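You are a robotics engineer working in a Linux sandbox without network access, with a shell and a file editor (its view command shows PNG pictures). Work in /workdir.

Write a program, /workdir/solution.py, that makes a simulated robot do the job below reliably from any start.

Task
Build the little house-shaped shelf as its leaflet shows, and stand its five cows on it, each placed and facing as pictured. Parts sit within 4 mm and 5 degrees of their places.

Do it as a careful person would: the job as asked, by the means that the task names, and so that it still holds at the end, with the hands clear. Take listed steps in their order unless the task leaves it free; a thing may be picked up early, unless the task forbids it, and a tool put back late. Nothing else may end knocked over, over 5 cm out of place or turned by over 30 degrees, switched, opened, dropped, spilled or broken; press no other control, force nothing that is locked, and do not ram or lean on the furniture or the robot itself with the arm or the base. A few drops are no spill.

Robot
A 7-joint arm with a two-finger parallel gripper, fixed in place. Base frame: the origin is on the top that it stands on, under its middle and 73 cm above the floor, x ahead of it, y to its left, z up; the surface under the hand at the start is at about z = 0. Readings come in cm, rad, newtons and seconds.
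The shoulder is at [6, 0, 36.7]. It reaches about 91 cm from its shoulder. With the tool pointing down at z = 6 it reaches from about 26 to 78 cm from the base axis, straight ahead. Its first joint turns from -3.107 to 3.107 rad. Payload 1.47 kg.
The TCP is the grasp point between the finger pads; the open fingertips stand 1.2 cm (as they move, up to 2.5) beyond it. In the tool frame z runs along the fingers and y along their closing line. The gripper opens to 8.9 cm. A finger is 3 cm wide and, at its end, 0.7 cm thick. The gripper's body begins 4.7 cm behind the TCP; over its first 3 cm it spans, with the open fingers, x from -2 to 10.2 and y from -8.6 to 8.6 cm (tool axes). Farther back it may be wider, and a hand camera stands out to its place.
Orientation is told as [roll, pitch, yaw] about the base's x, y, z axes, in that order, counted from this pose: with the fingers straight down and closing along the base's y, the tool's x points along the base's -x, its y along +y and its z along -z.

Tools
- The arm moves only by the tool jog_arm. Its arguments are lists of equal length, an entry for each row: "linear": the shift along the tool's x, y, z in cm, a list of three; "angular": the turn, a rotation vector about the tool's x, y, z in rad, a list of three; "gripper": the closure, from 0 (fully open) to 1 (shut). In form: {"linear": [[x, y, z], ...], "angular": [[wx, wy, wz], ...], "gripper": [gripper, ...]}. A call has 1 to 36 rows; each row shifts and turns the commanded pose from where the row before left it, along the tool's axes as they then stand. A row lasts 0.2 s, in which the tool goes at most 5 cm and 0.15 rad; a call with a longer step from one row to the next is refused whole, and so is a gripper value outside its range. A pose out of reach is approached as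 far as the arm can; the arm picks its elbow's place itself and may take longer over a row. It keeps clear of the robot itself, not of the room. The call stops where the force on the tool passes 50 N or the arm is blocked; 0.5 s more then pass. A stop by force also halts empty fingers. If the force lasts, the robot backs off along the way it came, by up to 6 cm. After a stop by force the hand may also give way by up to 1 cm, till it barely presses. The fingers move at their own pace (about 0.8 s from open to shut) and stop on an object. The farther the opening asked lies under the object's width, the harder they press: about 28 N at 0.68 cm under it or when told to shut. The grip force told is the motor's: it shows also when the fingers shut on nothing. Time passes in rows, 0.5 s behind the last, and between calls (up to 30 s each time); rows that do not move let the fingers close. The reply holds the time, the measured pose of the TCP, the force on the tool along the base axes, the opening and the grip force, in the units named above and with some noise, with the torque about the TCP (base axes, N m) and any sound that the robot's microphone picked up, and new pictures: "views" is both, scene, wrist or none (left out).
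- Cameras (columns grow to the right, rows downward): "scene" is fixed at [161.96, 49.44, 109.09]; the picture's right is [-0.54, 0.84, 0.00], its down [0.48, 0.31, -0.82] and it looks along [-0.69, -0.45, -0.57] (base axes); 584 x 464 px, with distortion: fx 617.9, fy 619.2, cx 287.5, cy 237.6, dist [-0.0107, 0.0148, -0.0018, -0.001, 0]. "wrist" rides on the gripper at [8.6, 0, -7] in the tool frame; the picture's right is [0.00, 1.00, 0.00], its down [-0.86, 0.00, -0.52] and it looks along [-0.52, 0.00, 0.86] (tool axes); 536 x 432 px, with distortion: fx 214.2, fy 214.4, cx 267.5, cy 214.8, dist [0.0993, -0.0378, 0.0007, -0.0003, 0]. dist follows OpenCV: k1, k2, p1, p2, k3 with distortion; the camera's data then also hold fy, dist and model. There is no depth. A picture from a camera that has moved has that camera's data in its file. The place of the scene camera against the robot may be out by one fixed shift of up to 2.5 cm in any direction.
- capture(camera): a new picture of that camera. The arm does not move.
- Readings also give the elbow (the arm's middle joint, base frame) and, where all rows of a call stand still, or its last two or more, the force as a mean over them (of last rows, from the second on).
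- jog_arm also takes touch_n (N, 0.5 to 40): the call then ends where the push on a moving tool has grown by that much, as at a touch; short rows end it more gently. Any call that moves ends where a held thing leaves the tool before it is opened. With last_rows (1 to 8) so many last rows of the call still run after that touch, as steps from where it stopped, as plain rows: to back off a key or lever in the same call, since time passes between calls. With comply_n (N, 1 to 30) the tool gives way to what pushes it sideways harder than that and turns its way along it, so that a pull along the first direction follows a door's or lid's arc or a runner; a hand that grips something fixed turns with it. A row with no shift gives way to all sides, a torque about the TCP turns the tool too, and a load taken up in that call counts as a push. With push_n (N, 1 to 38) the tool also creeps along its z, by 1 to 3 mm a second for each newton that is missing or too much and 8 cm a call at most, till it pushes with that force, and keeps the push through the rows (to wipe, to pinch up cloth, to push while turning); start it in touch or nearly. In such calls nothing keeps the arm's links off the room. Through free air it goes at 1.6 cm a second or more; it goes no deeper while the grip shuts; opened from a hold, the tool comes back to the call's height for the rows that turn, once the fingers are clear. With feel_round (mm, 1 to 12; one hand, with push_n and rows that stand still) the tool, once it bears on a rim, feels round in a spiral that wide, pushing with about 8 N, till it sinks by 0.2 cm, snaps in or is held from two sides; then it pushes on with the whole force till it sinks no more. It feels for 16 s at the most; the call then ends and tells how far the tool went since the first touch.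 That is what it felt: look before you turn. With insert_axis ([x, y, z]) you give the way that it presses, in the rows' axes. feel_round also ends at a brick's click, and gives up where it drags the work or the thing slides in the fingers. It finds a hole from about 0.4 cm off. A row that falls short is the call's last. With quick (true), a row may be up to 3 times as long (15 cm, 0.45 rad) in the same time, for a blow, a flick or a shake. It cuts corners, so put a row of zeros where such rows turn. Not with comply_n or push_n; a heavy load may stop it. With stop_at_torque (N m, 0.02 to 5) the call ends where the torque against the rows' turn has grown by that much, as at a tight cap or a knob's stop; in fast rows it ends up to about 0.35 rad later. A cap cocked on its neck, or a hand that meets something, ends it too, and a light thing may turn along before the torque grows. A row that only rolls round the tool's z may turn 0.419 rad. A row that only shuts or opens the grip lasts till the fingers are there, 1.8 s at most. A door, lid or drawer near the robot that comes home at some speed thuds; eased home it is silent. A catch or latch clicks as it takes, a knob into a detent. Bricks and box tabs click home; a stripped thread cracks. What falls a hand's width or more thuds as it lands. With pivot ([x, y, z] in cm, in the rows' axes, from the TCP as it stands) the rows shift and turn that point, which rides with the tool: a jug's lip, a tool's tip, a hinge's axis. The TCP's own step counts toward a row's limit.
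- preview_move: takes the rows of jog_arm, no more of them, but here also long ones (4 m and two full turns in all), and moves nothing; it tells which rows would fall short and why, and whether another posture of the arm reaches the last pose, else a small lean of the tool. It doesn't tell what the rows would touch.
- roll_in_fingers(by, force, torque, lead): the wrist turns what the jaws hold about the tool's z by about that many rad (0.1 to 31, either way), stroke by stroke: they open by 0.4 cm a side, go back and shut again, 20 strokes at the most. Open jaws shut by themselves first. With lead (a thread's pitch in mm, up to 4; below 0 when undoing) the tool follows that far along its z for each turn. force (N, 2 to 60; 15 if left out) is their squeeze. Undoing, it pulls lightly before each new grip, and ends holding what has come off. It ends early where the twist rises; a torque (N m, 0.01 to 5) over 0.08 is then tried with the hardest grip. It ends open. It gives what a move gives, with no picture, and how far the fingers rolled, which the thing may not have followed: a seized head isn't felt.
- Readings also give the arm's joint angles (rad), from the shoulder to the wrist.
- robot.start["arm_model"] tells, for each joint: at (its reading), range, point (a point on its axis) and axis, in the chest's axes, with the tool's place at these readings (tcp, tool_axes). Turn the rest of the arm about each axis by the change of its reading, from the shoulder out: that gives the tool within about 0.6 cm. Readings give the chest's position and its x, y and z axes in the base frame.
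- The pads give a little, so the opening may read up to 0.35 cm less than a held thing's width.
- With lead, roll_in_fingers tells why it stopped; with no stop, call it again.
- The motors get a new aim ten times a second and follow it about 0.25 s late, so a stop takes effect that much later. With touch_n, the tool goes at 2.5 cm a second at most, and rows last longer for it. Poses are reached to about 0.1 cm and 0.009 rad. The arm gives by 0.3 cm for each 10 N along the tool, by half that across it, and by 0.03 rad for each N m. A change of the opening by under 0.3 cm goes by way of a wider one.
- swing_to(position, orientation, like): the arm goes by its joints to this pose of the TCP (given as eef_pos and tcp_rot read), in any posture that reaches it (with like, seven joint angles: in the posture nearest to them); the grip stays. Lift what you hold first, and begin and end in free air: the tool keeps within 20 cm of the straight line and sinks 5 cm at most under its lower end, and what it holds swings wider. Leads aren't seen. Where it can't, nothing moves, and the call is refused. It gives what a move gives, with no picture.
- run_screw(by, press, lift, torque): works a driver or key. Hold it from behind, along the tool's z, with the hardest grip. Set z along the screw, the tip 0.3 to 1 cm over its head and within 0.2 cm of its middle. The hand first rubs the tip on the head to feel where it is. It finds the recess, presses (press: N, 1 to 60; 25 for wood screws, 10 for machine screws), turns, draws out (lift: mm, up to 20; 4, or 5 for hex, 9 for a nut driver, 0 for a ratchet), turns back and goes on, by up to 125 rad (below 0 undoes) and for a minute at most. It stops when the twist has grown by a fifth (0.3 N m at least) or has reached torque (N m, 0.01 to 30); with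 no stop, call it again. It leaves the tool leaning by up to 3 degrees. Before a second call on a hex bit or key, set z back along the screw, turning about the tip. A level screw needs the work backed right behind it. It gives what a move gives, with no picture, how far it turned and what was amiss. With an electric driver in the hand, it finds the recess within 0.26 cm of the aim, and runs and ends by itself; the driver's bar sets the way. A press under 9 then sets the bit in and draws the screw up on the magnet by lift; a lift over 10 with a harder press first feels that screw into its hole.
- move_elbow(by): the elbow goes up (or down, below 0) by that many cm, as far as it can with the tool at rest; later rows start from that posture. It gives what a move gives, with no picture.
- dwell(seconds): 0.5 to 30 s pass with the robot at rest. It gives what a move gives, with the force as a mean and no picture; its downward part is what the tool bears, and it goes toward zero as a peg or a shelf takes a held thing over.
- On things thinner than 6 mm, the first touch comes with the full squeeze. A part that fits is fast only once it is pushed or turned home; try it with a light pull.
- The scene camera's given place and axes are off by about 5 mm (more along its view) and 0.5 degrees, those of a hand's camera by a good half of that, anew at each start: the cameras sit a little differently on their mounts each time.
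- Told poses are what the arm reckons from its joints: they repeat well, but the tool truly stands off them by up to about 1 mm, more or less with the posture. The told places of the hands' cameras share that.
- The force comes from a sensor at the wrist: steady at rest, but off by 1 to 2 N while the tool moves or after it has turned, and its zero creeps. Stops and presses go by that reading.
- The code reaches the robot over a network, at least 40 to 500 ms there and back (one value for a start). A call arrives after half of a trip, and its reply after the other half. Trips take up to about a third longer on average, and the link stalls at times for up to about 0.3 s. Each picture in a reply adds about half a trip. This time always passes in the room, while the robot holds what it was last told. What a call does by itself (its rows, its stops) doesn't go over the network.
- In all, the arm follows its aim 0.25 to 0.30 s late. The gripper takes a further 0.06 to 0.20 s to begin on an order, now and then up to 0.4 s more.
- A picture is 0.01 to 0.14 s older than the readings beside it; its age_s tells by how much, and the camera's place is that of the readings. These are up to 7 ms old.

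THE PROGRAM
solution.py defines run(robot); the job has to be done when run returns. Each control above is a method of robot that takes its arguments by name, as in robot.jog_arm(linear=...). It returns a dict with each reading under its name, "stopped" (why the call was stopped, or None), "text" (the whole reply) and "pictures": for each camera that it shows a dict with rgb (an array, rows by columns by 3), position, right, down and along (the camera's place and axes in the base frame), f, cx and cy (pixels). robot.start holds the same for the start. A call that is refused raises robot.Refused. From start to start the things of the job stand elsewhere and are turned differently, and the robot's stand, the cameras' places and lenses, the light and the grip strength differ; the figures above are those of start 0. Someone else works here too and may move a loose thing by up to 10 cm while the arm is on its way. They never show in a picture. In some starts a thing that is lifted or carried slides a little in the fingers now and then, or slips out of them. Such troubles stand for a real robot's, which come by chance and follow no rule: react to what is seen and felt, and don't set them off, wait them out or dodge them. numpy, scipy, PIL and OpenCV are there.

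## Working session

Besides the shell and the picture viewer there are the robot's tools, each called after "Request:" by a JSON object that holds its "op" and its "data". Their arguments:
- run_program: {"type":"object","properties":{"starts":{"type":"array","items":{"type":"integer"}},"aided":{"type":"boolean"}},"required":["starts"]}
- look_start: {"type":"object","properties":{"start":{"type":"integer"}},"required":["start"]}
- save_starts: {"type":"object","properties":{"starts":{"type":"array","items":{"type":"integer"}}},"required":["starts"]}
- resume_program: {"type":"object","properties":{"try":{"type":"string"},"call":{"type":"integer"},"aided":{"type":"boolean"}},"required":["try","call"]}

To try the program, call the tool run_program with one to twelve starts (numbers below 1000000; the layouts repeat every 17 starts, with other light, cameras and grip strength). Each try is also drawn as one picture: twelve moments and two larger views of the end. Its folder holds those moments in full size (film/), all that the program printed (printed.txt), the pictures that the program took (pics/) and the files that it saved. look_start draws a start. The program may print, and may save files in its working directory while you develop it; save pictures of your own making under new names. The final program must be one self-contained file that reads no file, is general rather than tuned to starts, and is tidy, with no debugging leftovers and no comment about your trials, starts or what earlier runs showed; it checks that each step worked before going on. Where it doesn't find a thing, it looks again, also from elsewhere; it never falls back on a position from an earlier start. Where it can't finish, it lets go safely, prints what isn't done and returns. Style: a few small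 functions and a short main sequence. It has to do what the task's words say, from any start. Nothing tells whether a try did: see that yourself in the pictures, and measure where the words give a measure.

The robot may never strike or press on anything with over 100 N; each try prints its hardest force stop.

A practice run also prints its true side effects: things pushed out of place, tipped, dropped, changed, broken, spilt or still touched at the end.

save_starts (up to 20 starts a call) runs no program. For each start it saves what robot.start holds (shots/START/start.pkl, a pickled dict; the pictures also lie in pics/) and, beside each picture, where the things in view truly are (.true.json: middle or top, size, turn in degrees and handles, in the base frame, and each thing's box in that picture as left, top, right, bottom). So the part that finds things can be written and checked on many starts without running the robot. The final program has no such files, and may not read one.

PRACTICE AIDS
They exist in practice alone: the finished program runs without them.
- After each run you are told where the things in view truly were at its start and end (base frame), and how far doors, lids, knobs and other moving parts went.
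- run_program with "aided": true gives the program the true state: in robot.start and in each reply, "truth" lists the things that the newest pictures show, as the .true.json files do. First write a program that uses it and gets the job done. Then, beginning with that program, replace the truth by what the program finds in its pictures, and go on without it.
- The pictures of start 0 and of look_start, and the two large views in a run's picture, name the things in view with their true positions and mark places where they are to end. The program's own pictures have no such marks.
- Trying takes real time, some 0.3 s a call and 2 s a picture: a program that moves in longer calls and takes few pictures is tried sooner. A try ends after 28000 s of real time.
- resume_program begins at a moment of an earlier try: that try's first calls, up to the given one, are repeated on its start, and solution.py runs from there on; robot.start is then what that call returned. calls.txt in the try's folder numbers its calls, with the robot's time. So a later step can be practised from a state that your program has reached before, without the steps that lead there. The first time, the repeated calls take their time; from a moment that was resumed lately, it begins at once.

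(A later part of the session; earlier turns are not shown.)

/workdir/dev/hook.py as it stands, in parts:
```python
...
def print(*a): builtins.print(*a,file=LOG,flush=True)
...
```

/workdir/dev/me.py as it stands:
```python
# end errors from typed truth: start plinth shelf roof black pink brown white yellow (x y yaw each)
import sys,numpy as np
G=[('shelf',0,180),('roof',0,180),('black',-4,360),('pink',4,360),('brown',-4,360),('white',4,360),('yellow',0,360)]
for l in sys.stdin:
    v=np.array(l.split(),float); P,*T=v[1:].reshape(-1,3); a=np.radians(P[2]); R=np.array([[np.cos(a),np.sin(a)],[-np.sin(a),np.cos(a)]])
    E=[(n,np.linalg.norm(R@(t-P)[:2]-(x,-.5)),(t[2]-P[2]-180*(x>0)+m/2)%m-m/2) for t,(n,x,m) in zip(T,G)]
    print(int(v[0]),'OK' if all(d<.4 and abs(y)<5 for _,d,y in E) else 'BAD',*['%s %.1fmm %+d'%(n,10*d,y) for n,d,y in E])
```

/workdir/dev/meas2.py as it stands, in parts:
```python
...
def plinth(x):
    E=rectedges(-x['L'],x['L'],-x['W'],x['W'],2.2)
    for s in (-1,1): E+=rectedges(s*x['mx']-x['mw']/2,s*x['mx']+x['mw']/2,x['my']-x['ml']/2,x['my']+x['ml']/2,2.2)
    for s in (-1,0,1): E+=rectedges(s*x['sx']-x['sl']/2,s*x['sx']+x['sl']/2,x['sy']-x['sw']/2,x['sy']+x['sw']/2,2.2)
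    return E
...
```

Request:
{"op": "run_program", "data": {"starts": [193,194,195,196,197,198,199,200,201,202,203,204]}}

```text
start 193: the program ran to its end; ended at 1162 s after 572 calls; force stops 0; side effects: none; picture: runs/038_start193/film.png
truly, at the start (base frame, cm): green plinth middle [34.9, -27.7, 1.1], turned 176.0 degrees; grooved side board middle [64.2, -22.9, 1.7], turned 82.0 degrees; grooved side board middle [55.3, -21.6, 1.7], turned 82.0 degrees; pointed back slat middle [17.4, -22.0, 1.3], turned 177.0 degrees; pointed back slat middle [10.7, -21.6, 1.3], turned 177.0 degrees; pointed back slat middle [4.0, -21.2, 1.3], turned 177.0 degrees; sliding shelf board middle [32.3, -11.4, 0.5], turned 151.0 degrees; slotted top board middle [65.0, -40.8, 0.5], turned 180.0 degrees; gable roof middle [8.5, -42.5, 5.6], turned -180.0 degrees; little black cow middle [63.9, -55.3, 2.4], turned -4.0 degrees; little pink cow middle [46.2, -37.8, 2.4], turned 99.0 degrees; little brown cow middle [2.5, -49.4, 2.4], turned -151.0 degrees; little white cow middle [31.4, -41.4, 2.4], turned 6.0 degrees; little yellow cow middle [45.7, -44.8, 2.4], turned 147.0 degrees; pine batten frame middle [59.8, -22.1, 0.5], turned 172.0 degrees; pine batten frame middle [10.7, -21.3, 0.5], turned 177.0 degrees
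truly, at the end (base frame, cm): green plinth middle [34.8, -27.7, 1.1], turned 176.0 degrees; grooved side board middle [26.1, -26.7, 9.4], turned -4.0 degrees; grooved side board middle [43.7, -27.8, 9.4], turned 176.0 degrees; pointed back slat middle [39.8, -31.0, 9.3], turned -3.0 degrees; pointed back slat middle [29.4, -30.4, 9.3], turned -4.0 degrees; pointed back slat middle [34.6, -30.7, 9.3], turned -4.0 degrees; sliding shelf board middle [34.8, -27.4, 9.1], turned 176.0 degrees; slotted top board middle [34.9, -27.3, 16.5], turned 176.0 degrees; gable roof middle [34.9, -27.3, 22.6], turned 176.0 degrees; little black cow middle [38.8, -27.5, 4.6], turned 176.0 degrees; little pink cow middle [30.9, -26.8, 4.6], turned -5.0 degrees; little brown cow middle [38.8, -27.5, 12.0], turned 178.0 degrees; little white cow middle [30.9, -26.9, 12.0], turned -5.0 degrees; little yellow cow middle [34.9, -27.2, 19.4], turned 176.0 degrees; pine batten frame middle [59.8, -22.1, 0.5], turned 172.0 degrees; pine batten frame middle [10.5, -21.2, 0.5], turned 177.0 degrees

start 194: the program ran to its end; ended at 2289 s after 990 calls; force stops 0; side effects: none; picture: runs/038_start194/film.png
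truly, at the start (base frame, cm): green plinth middle [28.6, -31.0, 1.1], turned -94.0 degrees; grooved side board middle [26.6, -4.1, 1.7], turned 174.0 degrees; grooved side board middle [25.7, -13.1, 1.7], turned 174.0 degrees; pointed back slat middle [28.4, -49.5, 1.3], turned -106.0 degrees; pointed back slat middle [26.5, -56.0, 1.3], turned -106.0 degrees; pointed back slat middle [24.6, -62.4, 1.3], turned -106.0 degrees; sliding shelf board middle [12.7, -32.0, 0.5], turned 74.0 degrees; slotted top board middle [42.3, -6.0, 0.5], turned -94.0 degrees; gable roof middle [42.6, -60.5, 5.6], turned -89.0 degrees; little black cow middle [40.4, -32.4, 2.4], turned 36.0 degrees; little pink cow middle [40.1, -20.7, 2.4], turned 8.0 degrees; little brown cow middle [54.2, -55.2, 2.4], turned 57.0 degrees; little white cow middle [50.7, 0.5, 2.4], turned -62.0 degrees; little yellow cow middle [21.8, 8.4, 2.4], turned -170.0 degrees; pine batten frame middle [26.2, -55.9, 0.5], turned -106.0 degrees
truly, at the end (base frame, cm): green plinth middle [28.5, -31.6, 1.1], turned -94.0 degrees; grooved side board middle [28.5, -22.8, 9.4], turned -94.0 degrees; grooved side board middle [27.5, -40.4, 9.4], turned 87.0 degrees; pointed back slat middle [31.7, -26.6, 9.3], turned 86.0 degrees; pointed back slat middle [31.1, -37.0, 9.3], turned 86.0 degrees; pointed back slat middle [31.4, -31.8, 9.3], turned -94.0 degrees; sliding shelf board middle [28.1, -31.6, 9.1], turned 86.0 degrees; slotted top board middle [28.0, -31.6, 16.5], turned 87.0 degrees; gable roof middle [5.0, -53.7, 5.6], turned -90.0 degrees; little black cow middle [28.2, -27.6, 4.6], turned -93.0 degrees; little pink cow middle [27.7, -35.5, 4.6], turned 87.0 degrees; little brown cow middle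 [28.2, -27.6, 12.0], turned -90.0 degrees; little white cow middle [27.8, -35.5, 12.0], turned 87.0 degrees; little yellow cow middle [-2.5, -11.6, 2.1], turned 162.0 degrees
Setback: the black cow is not where it was
Setback: the part slipped out of the fingers
Setback: the part slipped out of the fingers
Setback: the part slipped out of the fingers
Setback: the yellow cow is nowhere to be seen
Setback: the yellow cow is nowhere to be seen
Setback: the yellow cow is nowhere to be seen
Setback: the yellow cow is nowhere to be seen
Setback: the yellow cow is nowhere to be seen
Not done: the yellow cow is not in its place.
Not done: the roof is not in its place.

start 195: the program ran to its end; ended at 1528 s after 686 calls; force stops 0; side effects: none; picture: runs/038_start195/film.png
truly, at the start (base frame, cm): green plinth middle [37.1, -28.4, 1.1], turned 173.0 degrees; grooved side board middle [67.2, -28.2, 1.7], turned 104.0 degrees; grooved side board middle [58.4, -30.4, 1.7], turned 104.0 degrees; pointed back slat middle [17.7, -26.8, 1.3], turned -180.0 degrees; pointed back slat middle [11.0, -26.8, 1.3], turned -180.0 degrees; pointed back slat middle [4.3, -26.8, 1.3], turned -180.0 degrees; sliding shelf board middle [41.3, -14.0, 0.5], turned 155.0 degrees; slotted top board middle [64.6, -45.0, 0.5], turned 1.0 degrees; gable roof middle [5.8, -40.7, 5.6], turned 179.0 degrees; little black cow middle [27.7, -43.5, 2.4], turned 107.0 degrees; little pink cow middle [49.7, -41.8, 2.4], turned 104.0 degrees; little brown cow middle [8.2, -48.9, 2.4], turned 133.0 degrees; little white cow middle [20.1, -14.6, 2.4], turned -3.0 degrees; little yellow cow middle [37.1, -44.8, 2.4], turned 101.0 degrees
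truly, at the end (base frame, cm): green plinth middle [37.1, -28.5, 1.1], turned 173.0 degrees; grooved side board middle [28.5, -26.9, 9.4], turned -7.0 degrees; grooved side board middle [45.9, -29.1, 9.4], turned 173.0 degrees; pointed back slat middle [41.9, -32.0, 9.3], turned -7.0 degrees; pointed back slat middle [31.6, -30.8, 9.3], turned -7.0 degrees; pointed back slat middle [36.7, -31.4, 9.3], turned -7.0 degrees; sliding shelf board middle [37.2, -28.0, 9.1], turned 173.0 degrees; slotted top board middle [37.2, -28.0, 16.5], turned 173.0 degrees; gable roof middle [37.3, -28.0, 22.6], turned -7.0 degrees; little black cow middle [41.1, -28.5, 4.6], turned 173.0 degrees; little pink cow middle [33.3, -27.4, 4.6], turned -8.0 degrees; little brown cow middle [41.1, -28.6, 12.0], turned 174.0 degrees; little white cow middle [33.3, -27.5, 12.0], turned -7.0 degrees; little yellow cow middle [37.3, -28.0, 19.4], turned 173.0 degrees; pine batten frame middle [62.8, -29.1, 0.5], turned -166.0 degrees
Setback: the part slipped out of the fingers
Setback: the part slipped out of the fingers

start 196: the program ran to its end; ended at 1431 s after 695 calls; force stops 0; side effects: none; picture: runs/038_start196/film.png
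truly, at the start (base frame, cm): green plinth middle [31.1, -39.4, 1.1], turned -91.0 degrees; grooved side board middle [26.1, -7.8, 1.7], turned 180.0 degrees; grooved side board middle [26.1, -16.8, 1.7], turned 180.0 degrees; pointed back slat middle [19.9, -58.9, 1.3], turned -108.0 degrees; pointed back slat middle [17.8, -65.3, 1.3], turned -108.0 degrees; pointed back slat middle [15.7, -71.6, 1.3], turned -108.0 degrees; sliding shelf board middle [19.9, -41.5, 0.5], turned -92.0 degrees; slotted top board middle [46.6, -9.1, 0.5], turned 89.0 degrees; gable roof middle [42.9, -72.6, 5.6], turned 105.0 degrees; little black cow middle [39.8, -46.9, 2.4], turned -105.0 degrees; little pink cow middle [36.0, -24.0, 2.4], turned -162.0 degrees; little brown cow middle [38.5, -56.2, 2.4], turned -14.0 degrees; little white cow middle [44.9, -38.4, 2.4], turned 75.0 degrees; little yellow cow middle [11.4, -31.4, 2.4], turned -124.0 degrees; pine batten frame middle [25.9, -12.3, 0.5], turned -90.0 degrees; pine batten frame middle [17.6, -65.2, 0.5], turned -108.0 degrees
truly, at the end (base frame, cm): green plinth middle [31.1, -39.4, 1.1], turned -91.0 degrees; grooved side board middle [30.5, -48.2, 9.4], turned 89.0 degrees; grooved side board middle [30.7, -30.6, 9.4], turned -91.0 degrees; pointed back slat middle [34.1, -34.3, 9.3], turned 89.0 degrees; pointed back slat middle [34.0, -44.7, 9.3], turned 89.0 degrees; pointed back slat middle [34.1, -39.5, 9.3], turned 89.0 degrees; sliding shelf board middle [30.6, -39.5, 9.1], turned 89.0 degrees; slotted top board middle [30.7, -39.4, 16.5], turned -91.0 degrees; gable roof middle [30.6, -39.4, 22.6], turned -90.0 degrees; little black cow middle [30.6, -35.5, 4.6], turned -90.0 degrees; little pink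 cow middle [30.4, -43.4, 4.6], turned 88.0 degrees; little brown cow middle [30.7, -35.6, 12.0], turned -89.0 degrees; little white cow middle [30.4, -43.3, 12.0], turned 88.0 degrees; little yellow cow middle [30.5, -39.4, 19.4], turned -91.0 degrees; pine batten frame middle [17.4, -65.5, 0.5], turned -108.0 degrees

start 197: the program ran to its end; ended at 1278 s after 594 calls; force stops 0; side effects: none; picture: runs/038_start197/film.png
truly, at the start (base frame, cm): green plinth middle [39.0, -24.0, 1.1], turned 177.0 degrees; grooved side board middle [69.8, -17.1, 1.7], turned 101.0 degrees; grooved side board middle [61.0, -18.9, 1.7], turned 101.0 degrees; pointed back slat middle [22.8, -21.8, 1.3], turned -180.0 degrees; pointed back slat middle [16.1, -21.8, 1.3], turned -180.0 degrees; pointed back slat middle [9.4, -21.8, 1.3], turned -180.0 degrees; sliding shelf board middle [38.9, -4.2, 0.5], turned -81.0 degrees; slotted top board middle [72.8, -35.1, 0.5], turned -171.0 degrees; gable roof middle [5.6, -38.4, 5.6], turned 1.0 degrees; little black cow middle [29.1, -10.5, 2.4], turned -163.0 degrees; little pink cow middle [67.8, -49.4, 2.4], turned 120.0 degrees; little brown cow middle [25.5, -39.9, 2.4], turned -72.0 degrees; little white cow middle [35.4, -37.5, 2.4], turned 175.0 degrees; little yellow cow middle [55.4, -38.0, 2.4], turned 109.0 degrees; cow shelf leaflet middle [40.4, -55.9, 13.3], turned 179.0 degrees; pine batten frame middle [16.1, -21.5, 0.5], turned -180.0 degrees
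truly, at the end (base frame, cm): green plinth middle [39.0, -24.1, 1.1], turned 177.0 degrees; grooved side board middle [30.3, -23.2, 9.4], turned -3.0 degrees; grooved side board middle [47.9, -24.0, 9.4], turned 177.0 degrees; pointed back slat middle [44.1, -27.3, 9.3], turned -3.0 degrees; pointed back slat middle [33.7, -26.8, 9.3], turned -3.0 degrees; pointed back slat middle [38.9, -27.0, 9.3], turned -3.0 degrees; sliding shelf board middle [39.1, -23.7, 9.1], turned -3.0 degrees; slotted top board middle [39.0, -23.6, 16.5], turned 177.0 degrees; gable roof middle [39.1, -23.6, 22.6], turned 177.0 degrees; little black cow middle [43.0, -23.7, 4.6], turned 179.0 degrees; little pink cow middle [35.2, -23.2, 4.6], turned -5.0 degrees; little brown cow middle [43.1, -23.8, 12.0], turned 179.0 degrees; little white cow middle [35.1, -23.3, 12.0], turned -1.0 degrees; little yellow cow middle [39.0, -23.6, 19.4], turned 177.0 degrees; pine batten frame middle [65.4, -17.8, 0.5], turned -169.0 degrees; pine batten frame middle [16.2, -21.5, 0.5], turned -180.0 degrees

start 198: the program ran to its end; ended at 1429 s after 711 calls; force stops 0; side effects: none; picture: runs/038_start198/film.png
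truly, at the start (base frame, cm): green plinth middle [40.2, 29.3, 1.1], turned 10.0 degrees; grooved side board middle [11.8, 28.7, 1.7], turned -95.0 degrees; grooved side board middle [20.8, 27.9, 1.7], turned -95.0 degrees; pointed back slat middle [60.8, 23.4, 1.3], turned -7.0 degrees; pointed back slat middle [67.5, 22.6, 1.3], turned -7.0 degrees; pointed back slat middle [74.1, 21.7, 1.3], turned -7.0 degrees; sliding shelf board middle [43.3, 8.4, 0.5], turned 42.0 degrees; slotted top board middle [-1.3, 28.0, 0.5], turned 90.0 degrees; gable roof middle [66.2, 45.5, 5.6], turned -3.0 degrees; little black cow middle [41.4, 42.5, 2.4], turned -63.0 degrees; little pink cow middle [26.4, 45.6, 2.4], turned -71.0 degrees; little brown cow middle [50.2, 41.0, 2.4], turned -109.0 degrees; little white cow middle [33.4, 40.8, 2.4], turned 98.0 degrees; little yellow cow middle [33.7, 47.5, 2.4], turned 24.0 degrees; pine batten frame middle [16.3, 28.1, 0.5], turned -5.0 degrees; cow shelf leaflet middle [39.5, 60.9, 13.3], turned 0.0 degrees
truly, at the end (base frame, cm): green plinth middle [40.2, 29.3, 1.1], turned 10.0 degrees; grooved side board middle [49.0, 30.3, 9.4], turned -170.0 degrees; grooved side board middle [31.6, 27.3, 9.4], turned 9.0 degrees; pointed back slat middle [34.6, 31.3, 9.3], turned -170.0 degrees; pointed back slat middle [44.8, 33.1, 9.3], turned -170.0 degrees; pointed back slat middle [39.7, 32.2, 9.3], turned -170.0 degrees; sliding shelf board middle [40.4, 28.7, 9.1], turned 9.0 degrees; slotted top board middle [40.3, 28.8, 16.5], turned -171.0 degrees; gable roof middle [40.2, 28.8, 22.6], turned 10.0 degrees; little black cow middle [36.4, 28.2, 4.6], turned 9.0 degrees; little pink cow middle [44.1, 29.4, 4.6], turned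 -167.0 degrees; little brown cow middle [36.4, 28.2, 12.0], turned 9.0 degrees; little white cow middle [44.3, 29.5, 12.0], turned -170.0 degrees; little yellow cow middle [40.2, 28.8, 19.4], turned 10.0 degrees; pine batten frame middle [67.9, 22.2, 0.5], turned -7.0 degrees; pine batten frame middle [16.3, 28.1, 0.5], turned -5.0 degrees
Setback: the pink cow is not where it was

start 199: the program ran to its end; ended at 1756 s after 773 calls; force stops 0; side effects: none; picture: runs/038_start199/film.png
truly, at the start (base frame, cm): green plinth middle [49.1, -31.8, 1.1], turned 179.0 degrees; grooved side board middle [81.8, -22.3, 1.7], turned 90.0 degrees; grooved side board middle [72.8, -22.3, 1.7], turned 90.0 degrees; pointed back slat middle [31.8, -23.4, 1.3], turned 164.0 degrees; pointed back slat middle [25.4, -21.6, 1.3], turned 164.0 degrees; pointed back slat middle [18.9, -19.8, 1.3], turned 164.0 degrees; sliding shelf board middle [55.5, -20.3, 0.5], turned 179.0 degrees; slotted top board middle [76.2, -40.5, 0.5], turned 154.0 degrees; gable roof middle [19.0, -53.8, 5.6], turned -84.0 degrees; little black cow middle [26.8, -42.8, 2.4], turned 89.0 degrees; little pink cow middle [60.4, -42.5, 2.4], turned 90.0 degrees; little brown cow middle [45.9, -11.7, 2.4], turned -125.0 degrees; little white cow middle [54.3, -41.6, 2.4], turned 143.0 degrees; little yellow cow middle [32.8, -37.2, 2.4], turned -77.0 degrees; starred arch middle [-1.0, -31.0, 3.2], turned -90.0 degrees; red plinth middle [-10.0, -31.0, 0.6], turned -90.0 degrees
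truly, at the end (base frame, cm): green plinth middle [49.1, -31.9, 1.1], turned 179.0 degrees; grooved side board middle [40.3, -31.3, 9.4], turned -1.0 degrees; grooved side board middle [57.9, -31.5, 9.4], turned 179.0 degrees; pointed back slat middle [54.2, -34.9, 9.3], turned -1.0 degrees; pointed back slat middle [43.8, -34.8, 9.3], turned -1.0 degrees; pointed back slat middle [49.1, -34.8, 9.3], turned -1.0 degrees; sliding shelf board middle [49.1, -31.4, 9.1], turned 0.0 degrees; slotted top board middle [49.0, -31.4, 16.5], turned -1.0 degrees; gable roof middle [49.1, -31.4, 22.6], turned 0.0 degrees; little black cow middle [53.1, -31.4, 4.6], turned -180.0 degrees; little pink cow middle [45.1, -31.2, 4.6], turned -2.0 degrees; little brown cow middle [53.0, -31.3, 12.0], turned -180.0 degrees; little white cow middle [45.1, -31.3, 12.0], turned -3.0 degrees; little yellow cow middle [49.0, -31.4, 19.4], turned -179.0 degrees; pine batten frame middle [25.8, -21.4, 0.5], turned 164.0 degrees; pine batten frame middle [77.3, -22.1, 0.5], turned 180.0 degrees
Setback: the part slipped out of the fingers
Setback: the part slipped out of the fingers

start 200: the program ran to its end; ended at 1415 s after 614 calls; force stops 0; side effects: none; picture: runs/038_start200/film.png
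truly, at the start (base frame, cm): green plinth middle [41.6, -6.2, 1.1], turned -134.0 degrees; grooved side board middle [23.6, 9.0, 1.7], turned -128.0 degrees; grooved side board middle [30.6, 3.4, 1.7], turned -128.0 degrees; pointed back slat middle [52.9, -29.7, 1.3], turned -30.0 degrees; pointed back slat middle [58.7, -33.0, 1.3], turned -30.0 degrees; pointed back slat middle [64.6, -36.3, 1.3], turned -30.0 degrees; sliding shelf board middle [44.7, -19.2, 0.5], turned 56.0 degrees; slotted top board middle [40.5, 17.5, 0.5], turned -49.0 degrees; gable roof middle [78.0, -16.1, 5.6], turned 129.0 degrees; little black cow middle [63.0, 1.9, 2.4], turned -119.0 degrees; little pink cow middle [53.8, -9.4, 2.4], turned 163.0 degrees; little brown cow middle [63.3, -5.8, 2.4], turned -130.0 degrees; little white cow middle [46.7, 27.8, 2.4], turned 153.0 degrees; little yellow cow middle [55.7, 5.8, 2.4], turned 153.0 degrees; pine batten frame middle [58.6, -33.3, 0.5], turned -30.0 degrees
truly, at the end (base frame, cm): green plinth middle [41.6, -6.3, 1.1], turned -134.0 degrees; grooved side board middle [35.1, -12.3, 9.4], turned 46.0 degrees; grooved side board middle [47.3, 0.4, 9.4], turned -134.0 degrees; pointed back slat middle [47.3, -4.6, 9.3], turned 46.0 degrees; pointed back slat middle [40.2, -12.2, 9.3], turned 46.0 degrees; pointed back slat middle [43.7, -8.3, 9.3], turned 46.0 degrees; sliding shelf board middle [41.3, -6.0, 9.1], turned -135.0 degrees; slotted top board middle [41.2, -6.0, 16.5], turned 46.0 degrees; gable roof middle [41.2, -5.9, 22.6], turned 46.0 degrees; little black cow middle [43.9, -3.0, 4.6], turned -134.0 degrees; little pink cow middle [38.3, -8.7, 4.6], turned 47.0 degrees; little brown cow middle [43.9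, -2.9, 12.0], turned -133.0 degrees; little white cow middle [38.3, -8.7, 12.0], turned 47.0 degrees; little yellow cow middle [41.3, -5.9, 19.4], turned -134.0 degrees
Setback: the shelf board is not where it was
Setback: the part slipped out of the fingers

start 201: the program ran to its end; ended at 1346 s after 632 calls; force stops 0; side effects: none; picture: runs/038_start201/film.png
truly, at the start (base frame, cm): green plinth middle [38.8, -24.5, 1.1], turned -176.0 degrees; grooved side board middle [72.0, -20.8, 1.7], turned 76.0 degrees; grooved side board middle [63.3, -18.7, 1.7], turned 76.0 degrees; pointed back slat middle [18.6, -21.6, 1.3], turned -159.0 degrees; pointed back slat middle [12.3, -24.0, 1.3], turned -159.0 degrees; pointed back slat middle [6.0, -26.4, 1.3], turned -159.0 degrees; sliding shelf board middle [43.8, -11.8, 0.5], turned -160.0 degrees; slotted top board middle [66.3, -36.2, 0.5], turned 171.0 degrees; gable roof middle [12.2, -39.9, 5.6], turned 180.0 degrees; little black cow middle [28.0, -35.1, 2.4], turned 78.0 degrees; little pink cow middle [51.2, -39.2, 2.4], turned 98.0 degrees; little brown cow middle [29.5, -11.5, 2.4], turned 93.0 degrees; little white cow middle [37.4, -37.9, 2.4], turned 136.0 degrees; little yellow cow middle [44.2, -35.7, 2.4], turned 74.0 degrees; pine batten frame middle [12.2, -23.7, 0.5], turned -159.0 degrees; cow shelf leaflet middle [38.2, -56.3, 13.3], turned 180.0 degrees
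truly, at the end (base frame, cm): green plinth middle [38.8, -24.5, 1.1], turned -176.0 degrees; grooved side board middle [47.6, -23.5, 9.4], turned -176.0 degrees; grooved side board middle [30.0, -24.6, 9.4], turned 3.0 degrees; pointed back slat middle [44.2, -27.1, 9.3], turned 4.0 degrees; pointed back slat middle [33.8, -27.8, 9.3], turned 4.0 degrees; pointed back slat middle [39.0, -27.5, 9.3], turned 4.0 degrees; sliding shelf board middle [38.8, -24.1, 9.1], turned -176.0 degrees; slotted top board middle [38.8, -24.0, 16.5], turned -177.0 degrees; gable roof middle [38.8, -24.0, 22.6], turned 3.0 degrees; little black cow middle [42.8, -23.6, 4.6], turned -176.0 degrees; little pink cow middle [34.7, -24.2, 4.6], turned 4.0 degrees; little brown cow middle [42.8, -23.7, 12.0], turned -175.0 degrees; little white cow middle [34.7, -24.3, 12.0], turned 4.0 degrees; little yellow cow middle [39.0, -23.9, 19.4], turned -176.0 degrees
Setback: the slat is not where it was

start 202: the program ran to its end; ended at 1452 s after 659 calls; force stops 0; side effects: none; picture: runs/038_start202/film.png
truly, at the start (base frame, cm): green plinth middle [54.0, -32.4, 1.1], turned 175.0 degrees; grooved side board middle [82.3, -16.8, 1.7], turned 60.0 degrees; grooved side board middle [74.5, -12.3, 1.7], turned 60.0 degrees; pointed back slat middle [34.6, -20.9, 1.3], turned -178.0 degrees; pointed back slat middle [27.9, -21.1, 1.3], turned -178.0 degrees; pointed back slat middle [21.2, -21.3, 1.3], turned -178.0 degrees; sliding shelf board middle [57.6, -10.2, 0.5], turned 52.0 degrees; slotted top board middle [75.7, -43.5, 0.5], turned -175.0 degrees; gable roof middle [27.0, -41.8, 5.6], turned 174.0 degrees; little black cow middle [21.1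, -52.1, 2.4], turned -102.0 degrees; little pink cow middle [84.1, -30.3, 2.4], turned 107.0 degrees; little brown cow middle [46.8, -45.0, 2.4], turned -26.0 degrees; little white cow middle [56.0, -44.6, 2.4], turned 97.0 degrees; little yellow cow middle [60.9, -42.4, 2.4], turned 95.0 degrees; pine batten frame middle [27.9, -20.8, 0.5], turned -178.0 degrees; cow shelf leaflet middle [54.2, -60.5, 13.3], turned -179.0 degrees
truly, at the end (base frame, cm): green plinth middle [54.0, -32.4, 1.1], turned 175.0 degrees; grooved side board middle [45.2, -31.2, 9.4], turned -5.0 degrees; grooved side board middle [62.8, -32.6, 9.4], turned 175.0 degrees; pointed back slat middle [53.8, -35.3, 9.3], turned -5.0 degrees; pointed back slat middle [48.6, -34.9, 9.3], turned -5.0 degrees; pointed back slat middle [58.9, -35.8, 9.3], turned -5.0 degrees; sliding shelf board middle [54.0, -31.9, 9.1], turned 175.0 degrees; slotted top board middle [54.0, -31.9, 16.5], turned 175.0 degrees; gable roof middle [54.0, -31.9, 22.6], turned -5.0 degrees; little black cow middle [57.9, -32.1, 4.6], turned 175.0 degrees; little pink cow middle [50.0, -31.5, 4.6], turned -6.0 degrees; little brown cow middle [57.9, -32.1, 12.0], turned 175.0 degrees; little white cow middle [50.1, -31.7, 12.0], turned -7.0 degrees; little yellow cow middle [54.2, -31.9, 19.4], turned 175.0 degrees; pine batten frame middle [27.9, -20.8, 0.5], turned -178.0 degrees; pine batten frame middle [78.8, -14.3, 0.5], turned 151.0 degrees

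start 203: the program ran to its end; ended at 1276 s after 616 calls; force stops 0; side effects: none; picture: runs/038_start203/film.png
truly, at the start (base frame, cm): green plinth middle [45.5, -25.5, 1.1], turned -180.0 degrees; grooved side board middle [76.4, -14.2, 1.7], turned 112.0 degrees; grooved side board middle [68.0, -17.6, 1.7], turned 112.0 degrees; pointed back slat middle [23.0, -18.2, 1.3], turned -171.0 degrees; pointed back slat middle [16.4, -19.3, 1.3], turned -171.0 degrees; pointed back slat middle [9.8, -20.4, 1.3], turned -171.0 degrees; sliding shelf board middle [50.3, -9.1, 0.5], turned -85.0 degrees; slotted top board middle [75.9, -33.5, 0.5], turned 173.0 degrees; gable roof middle [15.5, -36.2, 5.6], turned -3.0 degrees; little black cow middle [69.8, -42.6, 2.4], turned 110.0 degrees; little pink cow middle [60.1, -35.6, 2.4], turned 78.0 degrees; little brown cow middle [36.9, -40.9, 2.4], turned 136.0 degrees; little white cow middle [38.6, -34.6, 2.4], turned 8.0 degrees; little yellow cow middle [47.7, -40.7, 2.4], turned -136.0 degrees; cow shelf leaflet middle [43.1, -56.2, 13.3], turned 180.0 degrees; pine batten frame middle [16.4, -19.0, 0.5], turned -171.0 degrees
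truly, at the end (base frame, cm): green plinth middle [45.5, -25.5, 1.1], turned 180.0 degrees; grooved side board middle [36.7, -25.0, 9.4], turned 0.0 degrees; grooved side board middle [54.3, -25.0, 9.4], turned 180.0 degrees; pointed back slat middle [50.7, -28.5, 9.3], turned 0.0 degrees; pointed back slat middle [45.5, -28.5, 9.3], turned 0.0 degrees; pointed back slat middle [40.3, -28.5, 9.3], turned 0.0 degrees; sliding shelf board middle [45.5, -25.2, 9.1], turned 180.0 degrees; slotted top board middle [45.5, -25.1, 16.5], turned 0.0 degrees; gable roof middle [45.5, -25.1, 22.6], turned 180.0 degrees; little black cow middle [49.5, -25.1, 4.6], turned 179.0 degrees; little pink cow middle [41.6, -24.8, 4.6], turned -1.0 degrees; little brown cow middle [49.5, -25.0, 12.0], turned -179.0 degrees; little white cow middle [41.5, -25.1, 12.0], turned -1.0 degrees; little yellow cow middle [45.6, -25.1, 19.4], turned 180.0 degrees; pine batten frame middle [16.1, -19.0, 0.5], turned -171.0 degrees
Setback: the pink cow is not where it was

start 204: the program ran to its end; ended at 1827 s after 722 calls; force stops 0; side effects: none; picture: runs/038_start204/film.png
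truly, at the start (base frame, cm): green plinth middle [35.0, -32.1, 1.1], turned -176.0 degrees; grooved side board middle [65.0, -19.9, 1.7], turned 108.0 degrees; grooved side board middle [56.4, -22.6, 1.7], turned 108.0 degrees; pointed back slat middle [16.3, -21.3, 1.3], turned -157.0 degrees; pointed back slat middle [10.1, -23.9, 1.3], turned -157.0 degrees; pointed back slat middle [3.9, -26.5, 1.3], turned -157.0 degrees; sliding shelf board middle [41.1, -13.5, 0.5], turned 135.0 degrees; slotted top board middle [65.2, -46.3, 0.5], turned 46.0 degrees; gable roof middle [7.1, -43.2, 5.6], turned -170.0 degrees; little black cow middle [51.0, -39.6, 2.4], turned -162.0 degrees; little pink cow middle [50.0, -46.3, 2.4], turned 62.0 degrees; little brown cow middle [28.4, -41.9, 2.4], turned 98.0 degrees; little white cow middle [27.0, -16.3, 2.4], turned -102.0 degrees; little yellow cow middle [38.5, -41.6, 2.4], turned 15.0 degrees; pine batten frame middle [60.7, -21.1, 0.5], turned -162.0 degrees
truly, at the end (base frame, cm): green plinth middle [35.0, -32.2, 1.1], turned -176.0 degrees; grooved side board middle [43.8, -31.1, 9.4], turned -176.0 degrees; grooved side board middle [26.2, -32.2, 9.4], turned 4.0 degrees; pointed back slat middle [35.3, -35.3, 9.3], turned 4.0 degrees; pointed back slat middle [40.4, -34.8, 9.3], turned 4.0 degrees; pointed back slat middle [30.1, -35.4, 9.3], turned 4.0 degrees; sliding shelf board middle [35.0, -31.7, 9.1], turned -176.0 degrees; slotted top board middle [34.9, -31.7, 16.5], turned -176.0 degrees; gable roof middle [35.0, -31.7, 22.6], turned 3.0 degrees; little black cow middle [38.9, -31.4, 4.6], turned -178.0 degrees; little pink cow middle [31.0, -31.9, 4.6], turned 3.0 degrees; little brown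 cow middle [39.0, -31.4, 12.0], turned -176.0 degrees; little white cow middle [31.1, -31.9, 12.0], turned 5.0 degrees; little yellow cow middle [34.9, -31.7, 19.4], turned -176.0 degrees; pine batten frame middle [60.7, -21.1, 0.5], turned -162.0 degrees; pine batten frame middle [10.5, -23.4, 0.5], turned -157.0 degrees
Setback: the black cow is not where it was
Setback: the slat is not where it was
```

```bash
cd /workdir && python dev/me.py <<E
193 34.8 -27.7 176 34.8 -27.4 176 34.9 -27.3 176 38.8 -27.5 176 30.9 -26.8 -5 38.8 -27.5 178 30.9 -26.9 -5 34.9 -27.2 176
195 37.1 -28.5 173 37.2 -28.0 173 37.3 -28.0 -7 41.1 -28.5 173 33.3 -27.4 -8 41.1 -28.6 174 33.3 -27.5 -7 37.3 -28.0 173
196 31.1 -39.4 -91 30.6 -39.5 89 30.6 -39.4 -90 30.6 -35.5 -90 30.4 -43.4 88 30.7 -35.6 -89 30.4 -43.3 88 30.5 -39.4 -91
197 39.0 -24.1 177 39.1 -23.7 -3 39.1 -23.6 177 43.0 -23.7 179 35.2 -23.2 -5 43.1 -23.8 179 35.1 -23.3 -1 39.0 -23.6 177
198 40.2 29.3 10 40.4 28.7 9 40.2 28.8 10 36.4 28.2 9 44.1 29.4 -167 36.4 28.2 9 44.3 29.5 -170 40.2 28.8 10
199 49.1 -31.9 179 49.1 -31.4 0 49.1 -31.4 0 53.1 -31.4 -180 45.1 -31.2 -2 53.0 -31.3 -180 45.1 -31.3 -3 49.0 -31.4 -179
200 41.6 -6.3 -134 41.3 -6.0 -135 41.2 -5.9 46 43.9 -3.0 -134 38.3 -8.7 47 43.9 -2.9 -133 38.3 -8.7 47 41.3 -5.9 -134
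201 38.8 -24.5 -176 38.8 -24.1 -176 38.8 -24.0 3 42.8 -23.6 -176 34.7 -24.2 4 42.8 -23.7 -175 34.7 -24.3 4 39.0 -23.9 -176
202 54.0 -32.4 175 54.0 -31.9 175 54.0 -31.9 -5 57.9 -32.1 175 50.0 -31.5 -6 57.9 -32.1 175 50.1 -31.7 -7 54.2 -31.9 175
203 45.5 -25.5 180 45.5 -25.2 180 45.5 -25.1 180 49.5 -25.1 179 41.6 -24.8 -1 49.5 -25.0 -179 41.5 -25.1 -1 45.6 -25.1 180
204 35.0 -32.2 -176 35.0 -31.7 -176 35.0 -31.7 3 38.9 -31.4 -178 31.0 -31.9 3 39.0 -31.4 -176 31.1 -31.9 5 34.9 -31.7 -176
E
cat > dev/me2.py <<'E'
# start plinth(x y yaw) then x y of side side slat slat slat top
import sys,numpy as np
G=np.array([(-8.8,-.5),(8.8,-.5),(-5.2,2.95),(0,2.95),(5.2,2.95),(0,-.5)])
for l in sys.stdin:
    v=np.array(l.split(),float); a=np.radians(v[3]); R=np.array([[np.cos(a),np.sin(a)],[-np.sin(a),np.cos(a)]])
    print(int(v[0]),[round(10*float(np.linalg.norm(R@(t-v[1:3])-G,axis=1).min()),1) for t in v[4:].reshape(-1,2)])
E
python dev/me2.py <<E
193 34.8 -27.7 176 26.1 -26.7 43.7 -27.8 39.8 -31.0 29.4 -30.4 34.6 -30.7 34.9 -27.3
195 37.1 -28.5 173 28.5 -26.9 45.9 -29.1 41.9 -32.0 31.6 -30.8 36.7 -31.4 37.2 -28.0
196 31.1 -39.4 -91 30.5 -48.2 30.7 -30.6 34.1 -34.3 34.0 -44.7 34.1 -39.5 30.7 -39.4
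197 39.0 -24.1 177 30.3 -23.2 47.9 -24.0 44.1 -27.3 33.7 -26.8 38.9 -27.0 39.0 -23.6
198 40.2 29.3 10 49.0 30.3 31.6 27.3 34.6 31.3 44.8 33.1 39.7 32.2 40.3 28.8
199 49.1 -31.9 179 40.3 -31.3 57.9 -31.5 54.2 -34.9 43.8 -34.8 49.1 -34.8 49.0 -31.4
200 41.6 -6.3 -134 35.1 -12.3 47.3 0.4 47.3 -4.6 40.2 -12.2 43.7 -8.3 41.2 -6.0
201 38.8 -24.5 -176 47.6 -23.5 30.0 -24.6 44.2 -27.1 33.8 -27.8 39.0 -27.5 38.8 -24.0
202 54.0 -32.4 175 45.2 -31.2 62.8 -32.6 53.8 -35.3 48.6 -34.9 58.9 -35.8 54.0 -31.9
203 45.5 -25.5 180 36.7 -25.0 54.3 -25.0 50.7 -28.5 45.5 -28.5 40.3 -28.5 45.5 -25.1
204 35.0 -32.2 -176 43.8 -31.1 26.2 -32.2 35.3 -35.3 40.4 -34.8 30.1 -35.4 34.9 -31.7
E
cmp solution.py runs/038_start204/solution.py && echo same
```

```text
193 OK shelf 2.0mm +0 roof 1.2mm +0 black 0.3mm +0 pink 1.3mm -1 brown 0.3mm +2 white 0.6mm -1 yellow 0.7mm +0
195 OK shelf 0.4mm +0 roof 1.4mm +0 black 0.3mm +0 pink 1.6mm -1 brown 1.1mm +1 white 1.1mm +0 yellow 1.4mm +0
196 OK shelf 1.1mm +0 roof 0.1mm +1 black 1.3mm +1 pink 1.3mm -1 brown 2.1mm +2 white 1.6mm -1 yellow 1.0mm +0
197 OK shelf 1.2mm +0 roof 0.7mm +0 black 1.1mm +2 pink 2.5mm -2 brown 0.8mm +2 white 1.1mm +2 yellow 0.3mm +0
198 OK shelf 1.6mm -1 roof 0.9mm +0 black 1.0mm -1 pink 1.6mm +3 brown 1.0mm -1 white 0.7mm +0 yellow 0.9mm +0
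199 OK shelf 0.1mm +1 roof 0.1mm +1 black 0.7mm +1 pink 1.3mm -1 brown 2.0mm +1 white 0.3mm -2 yellow 1.1mm +2
200 OK shelf 0.8mm -1 roof 0.7mm +0 black 1.4mm +0 pink 2.1mm +1 brown 2.1mm +1 white 2.1mm +1 yellow 0.8mm +0
201 OK shelf 1.0mm +0 roof 0.3mm -1 black 1.3mm +0 pink 1.1mm +0 brown 0.5mm +1 white 0.8mm +0 yellow 2.6mm +0
202 OK shelf 0.4mm +0 roof 0.4mm +0 black 2.0mm +0 pink 0.8mm -1 brown 2.0mm +0 white 1.5mm -2 yellow 1.6mm +0
203 OK shelf 2.0mm +0 roof 1.0mm +0 black 1.0mm -1 pink 2.2mm -1 brown 0.0mm +1 white 1.0mm -1 yellow 1.4mm +0
204 OK shelf 0.3mm +0 roof 0.3mm -1 black 0.6mm -2 pink 0.8mm -1 brown 0.5mm +0 white 1.5mm +1 yellow 0.7mm +0
193 [1.2, 0.9, 0.2, 1.2, 0.6, 1.2]
195 [0.8, 0.2, 0.6, 0.2, 0.5, 0.4]
196 [0.5, 0.5, 0.6, 0.6, 0.7, 1.0]
197 [0.9, 1.1, 0.6, 0.5, 0.7, 0.3]
198 [0.6, 0.3, 0.3, 0.1, 0.1, 0.2]
199 [0.5, 0.5, 0.6, 0.6, 0.7, 1.1]
200 [0.3, 0.6, 0.4, 1.4, 0.5, 0.6]
201 [1.3, 0.2, 0.2, 0.2, 0.6, 0.3]
202 [1.0, 0.7, 0.7, 0.4, 0.2, 0.4]
203 [0.0, 0.0, 0.5, 0.5, 0.5, 1.0]
204 [0.6, 1.2, 1.8, 0.2, 1.3, 0.7]
same
```

View /workdir/runs/038_start194/film.png

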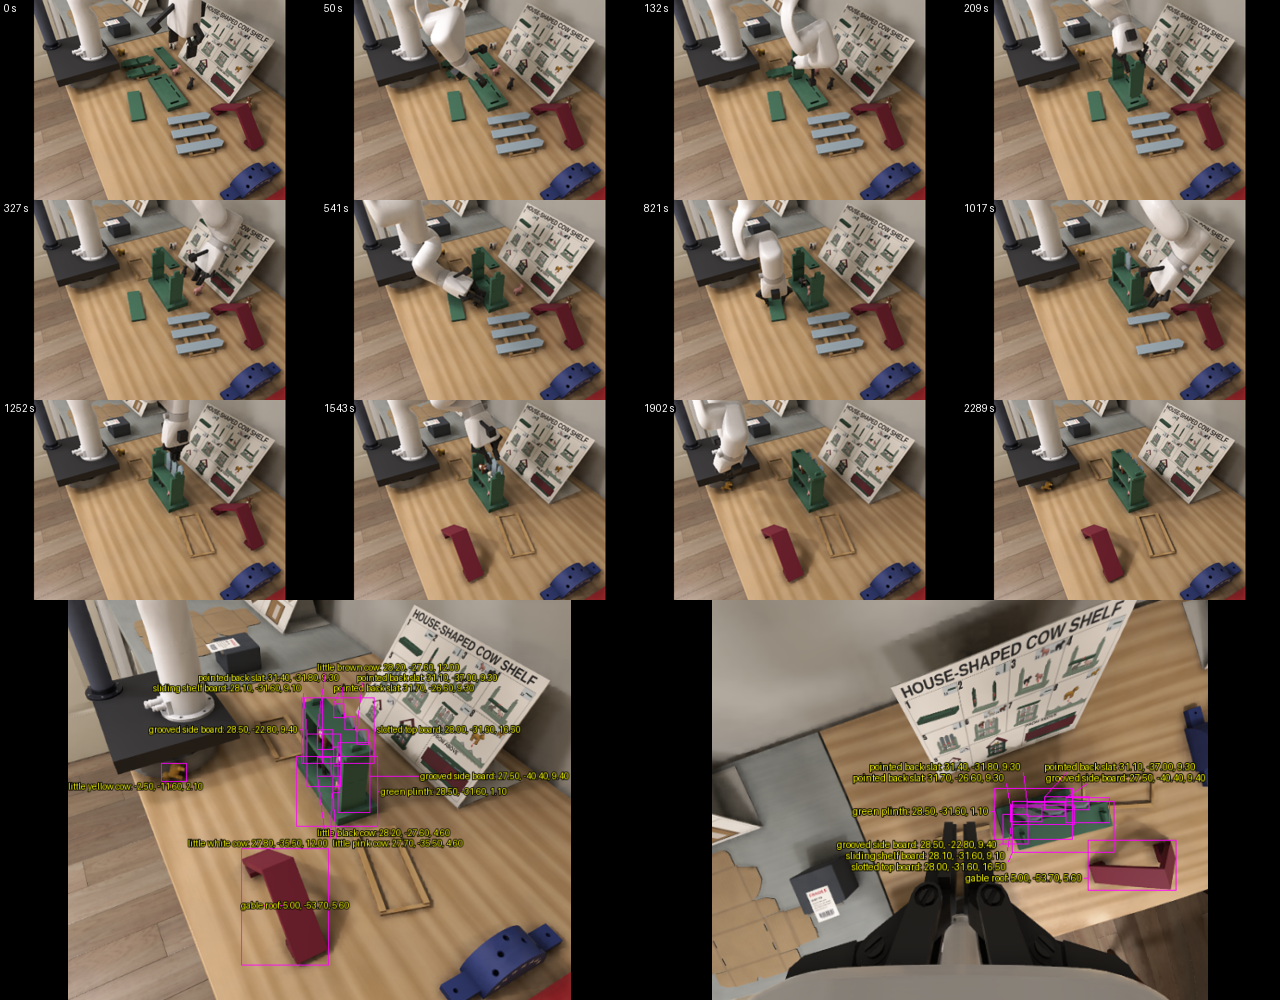

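View /workdir/runs/038_start204/film.png

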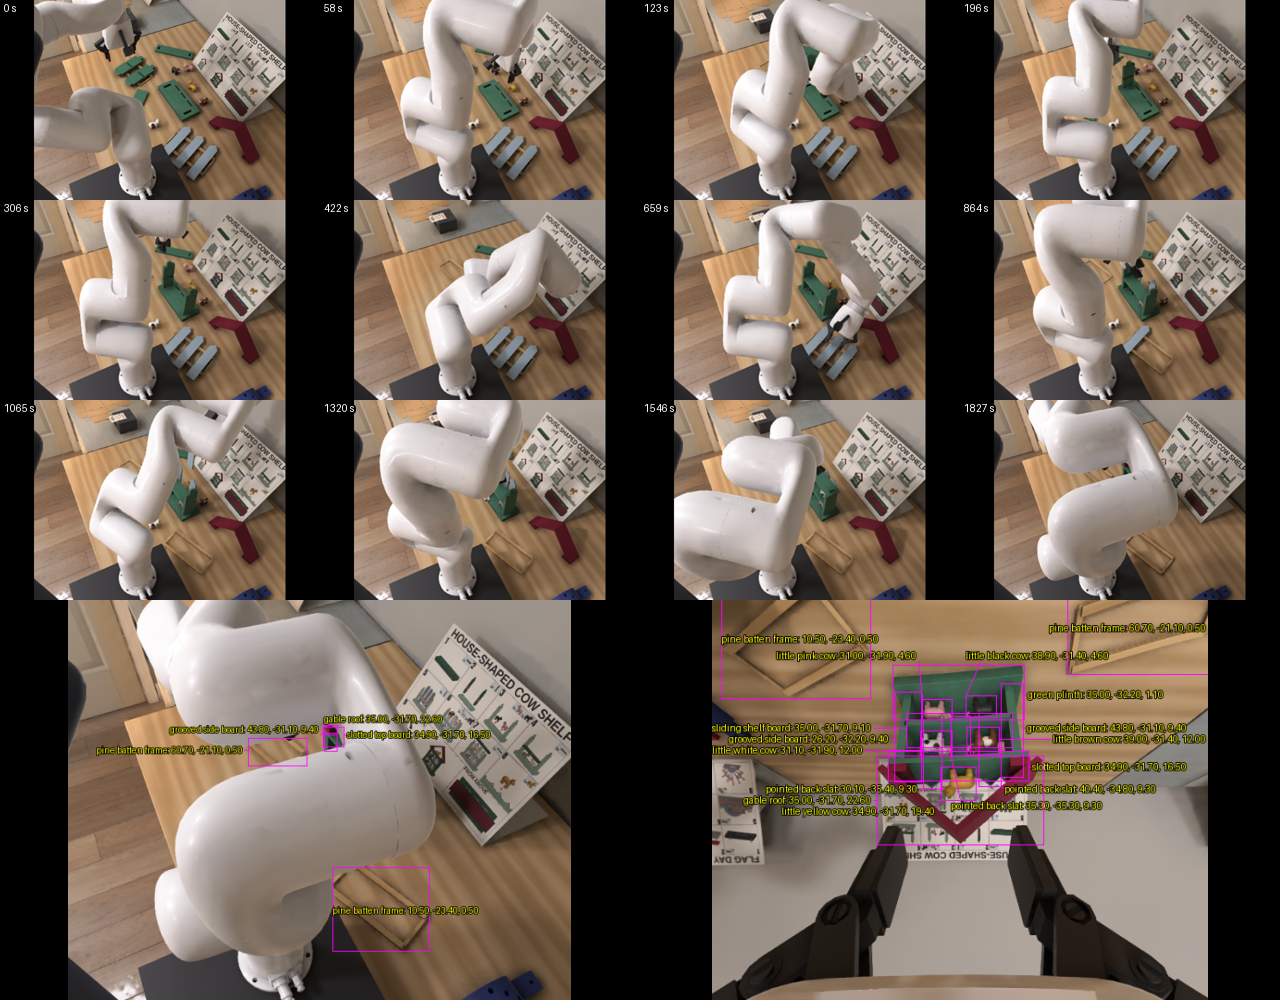

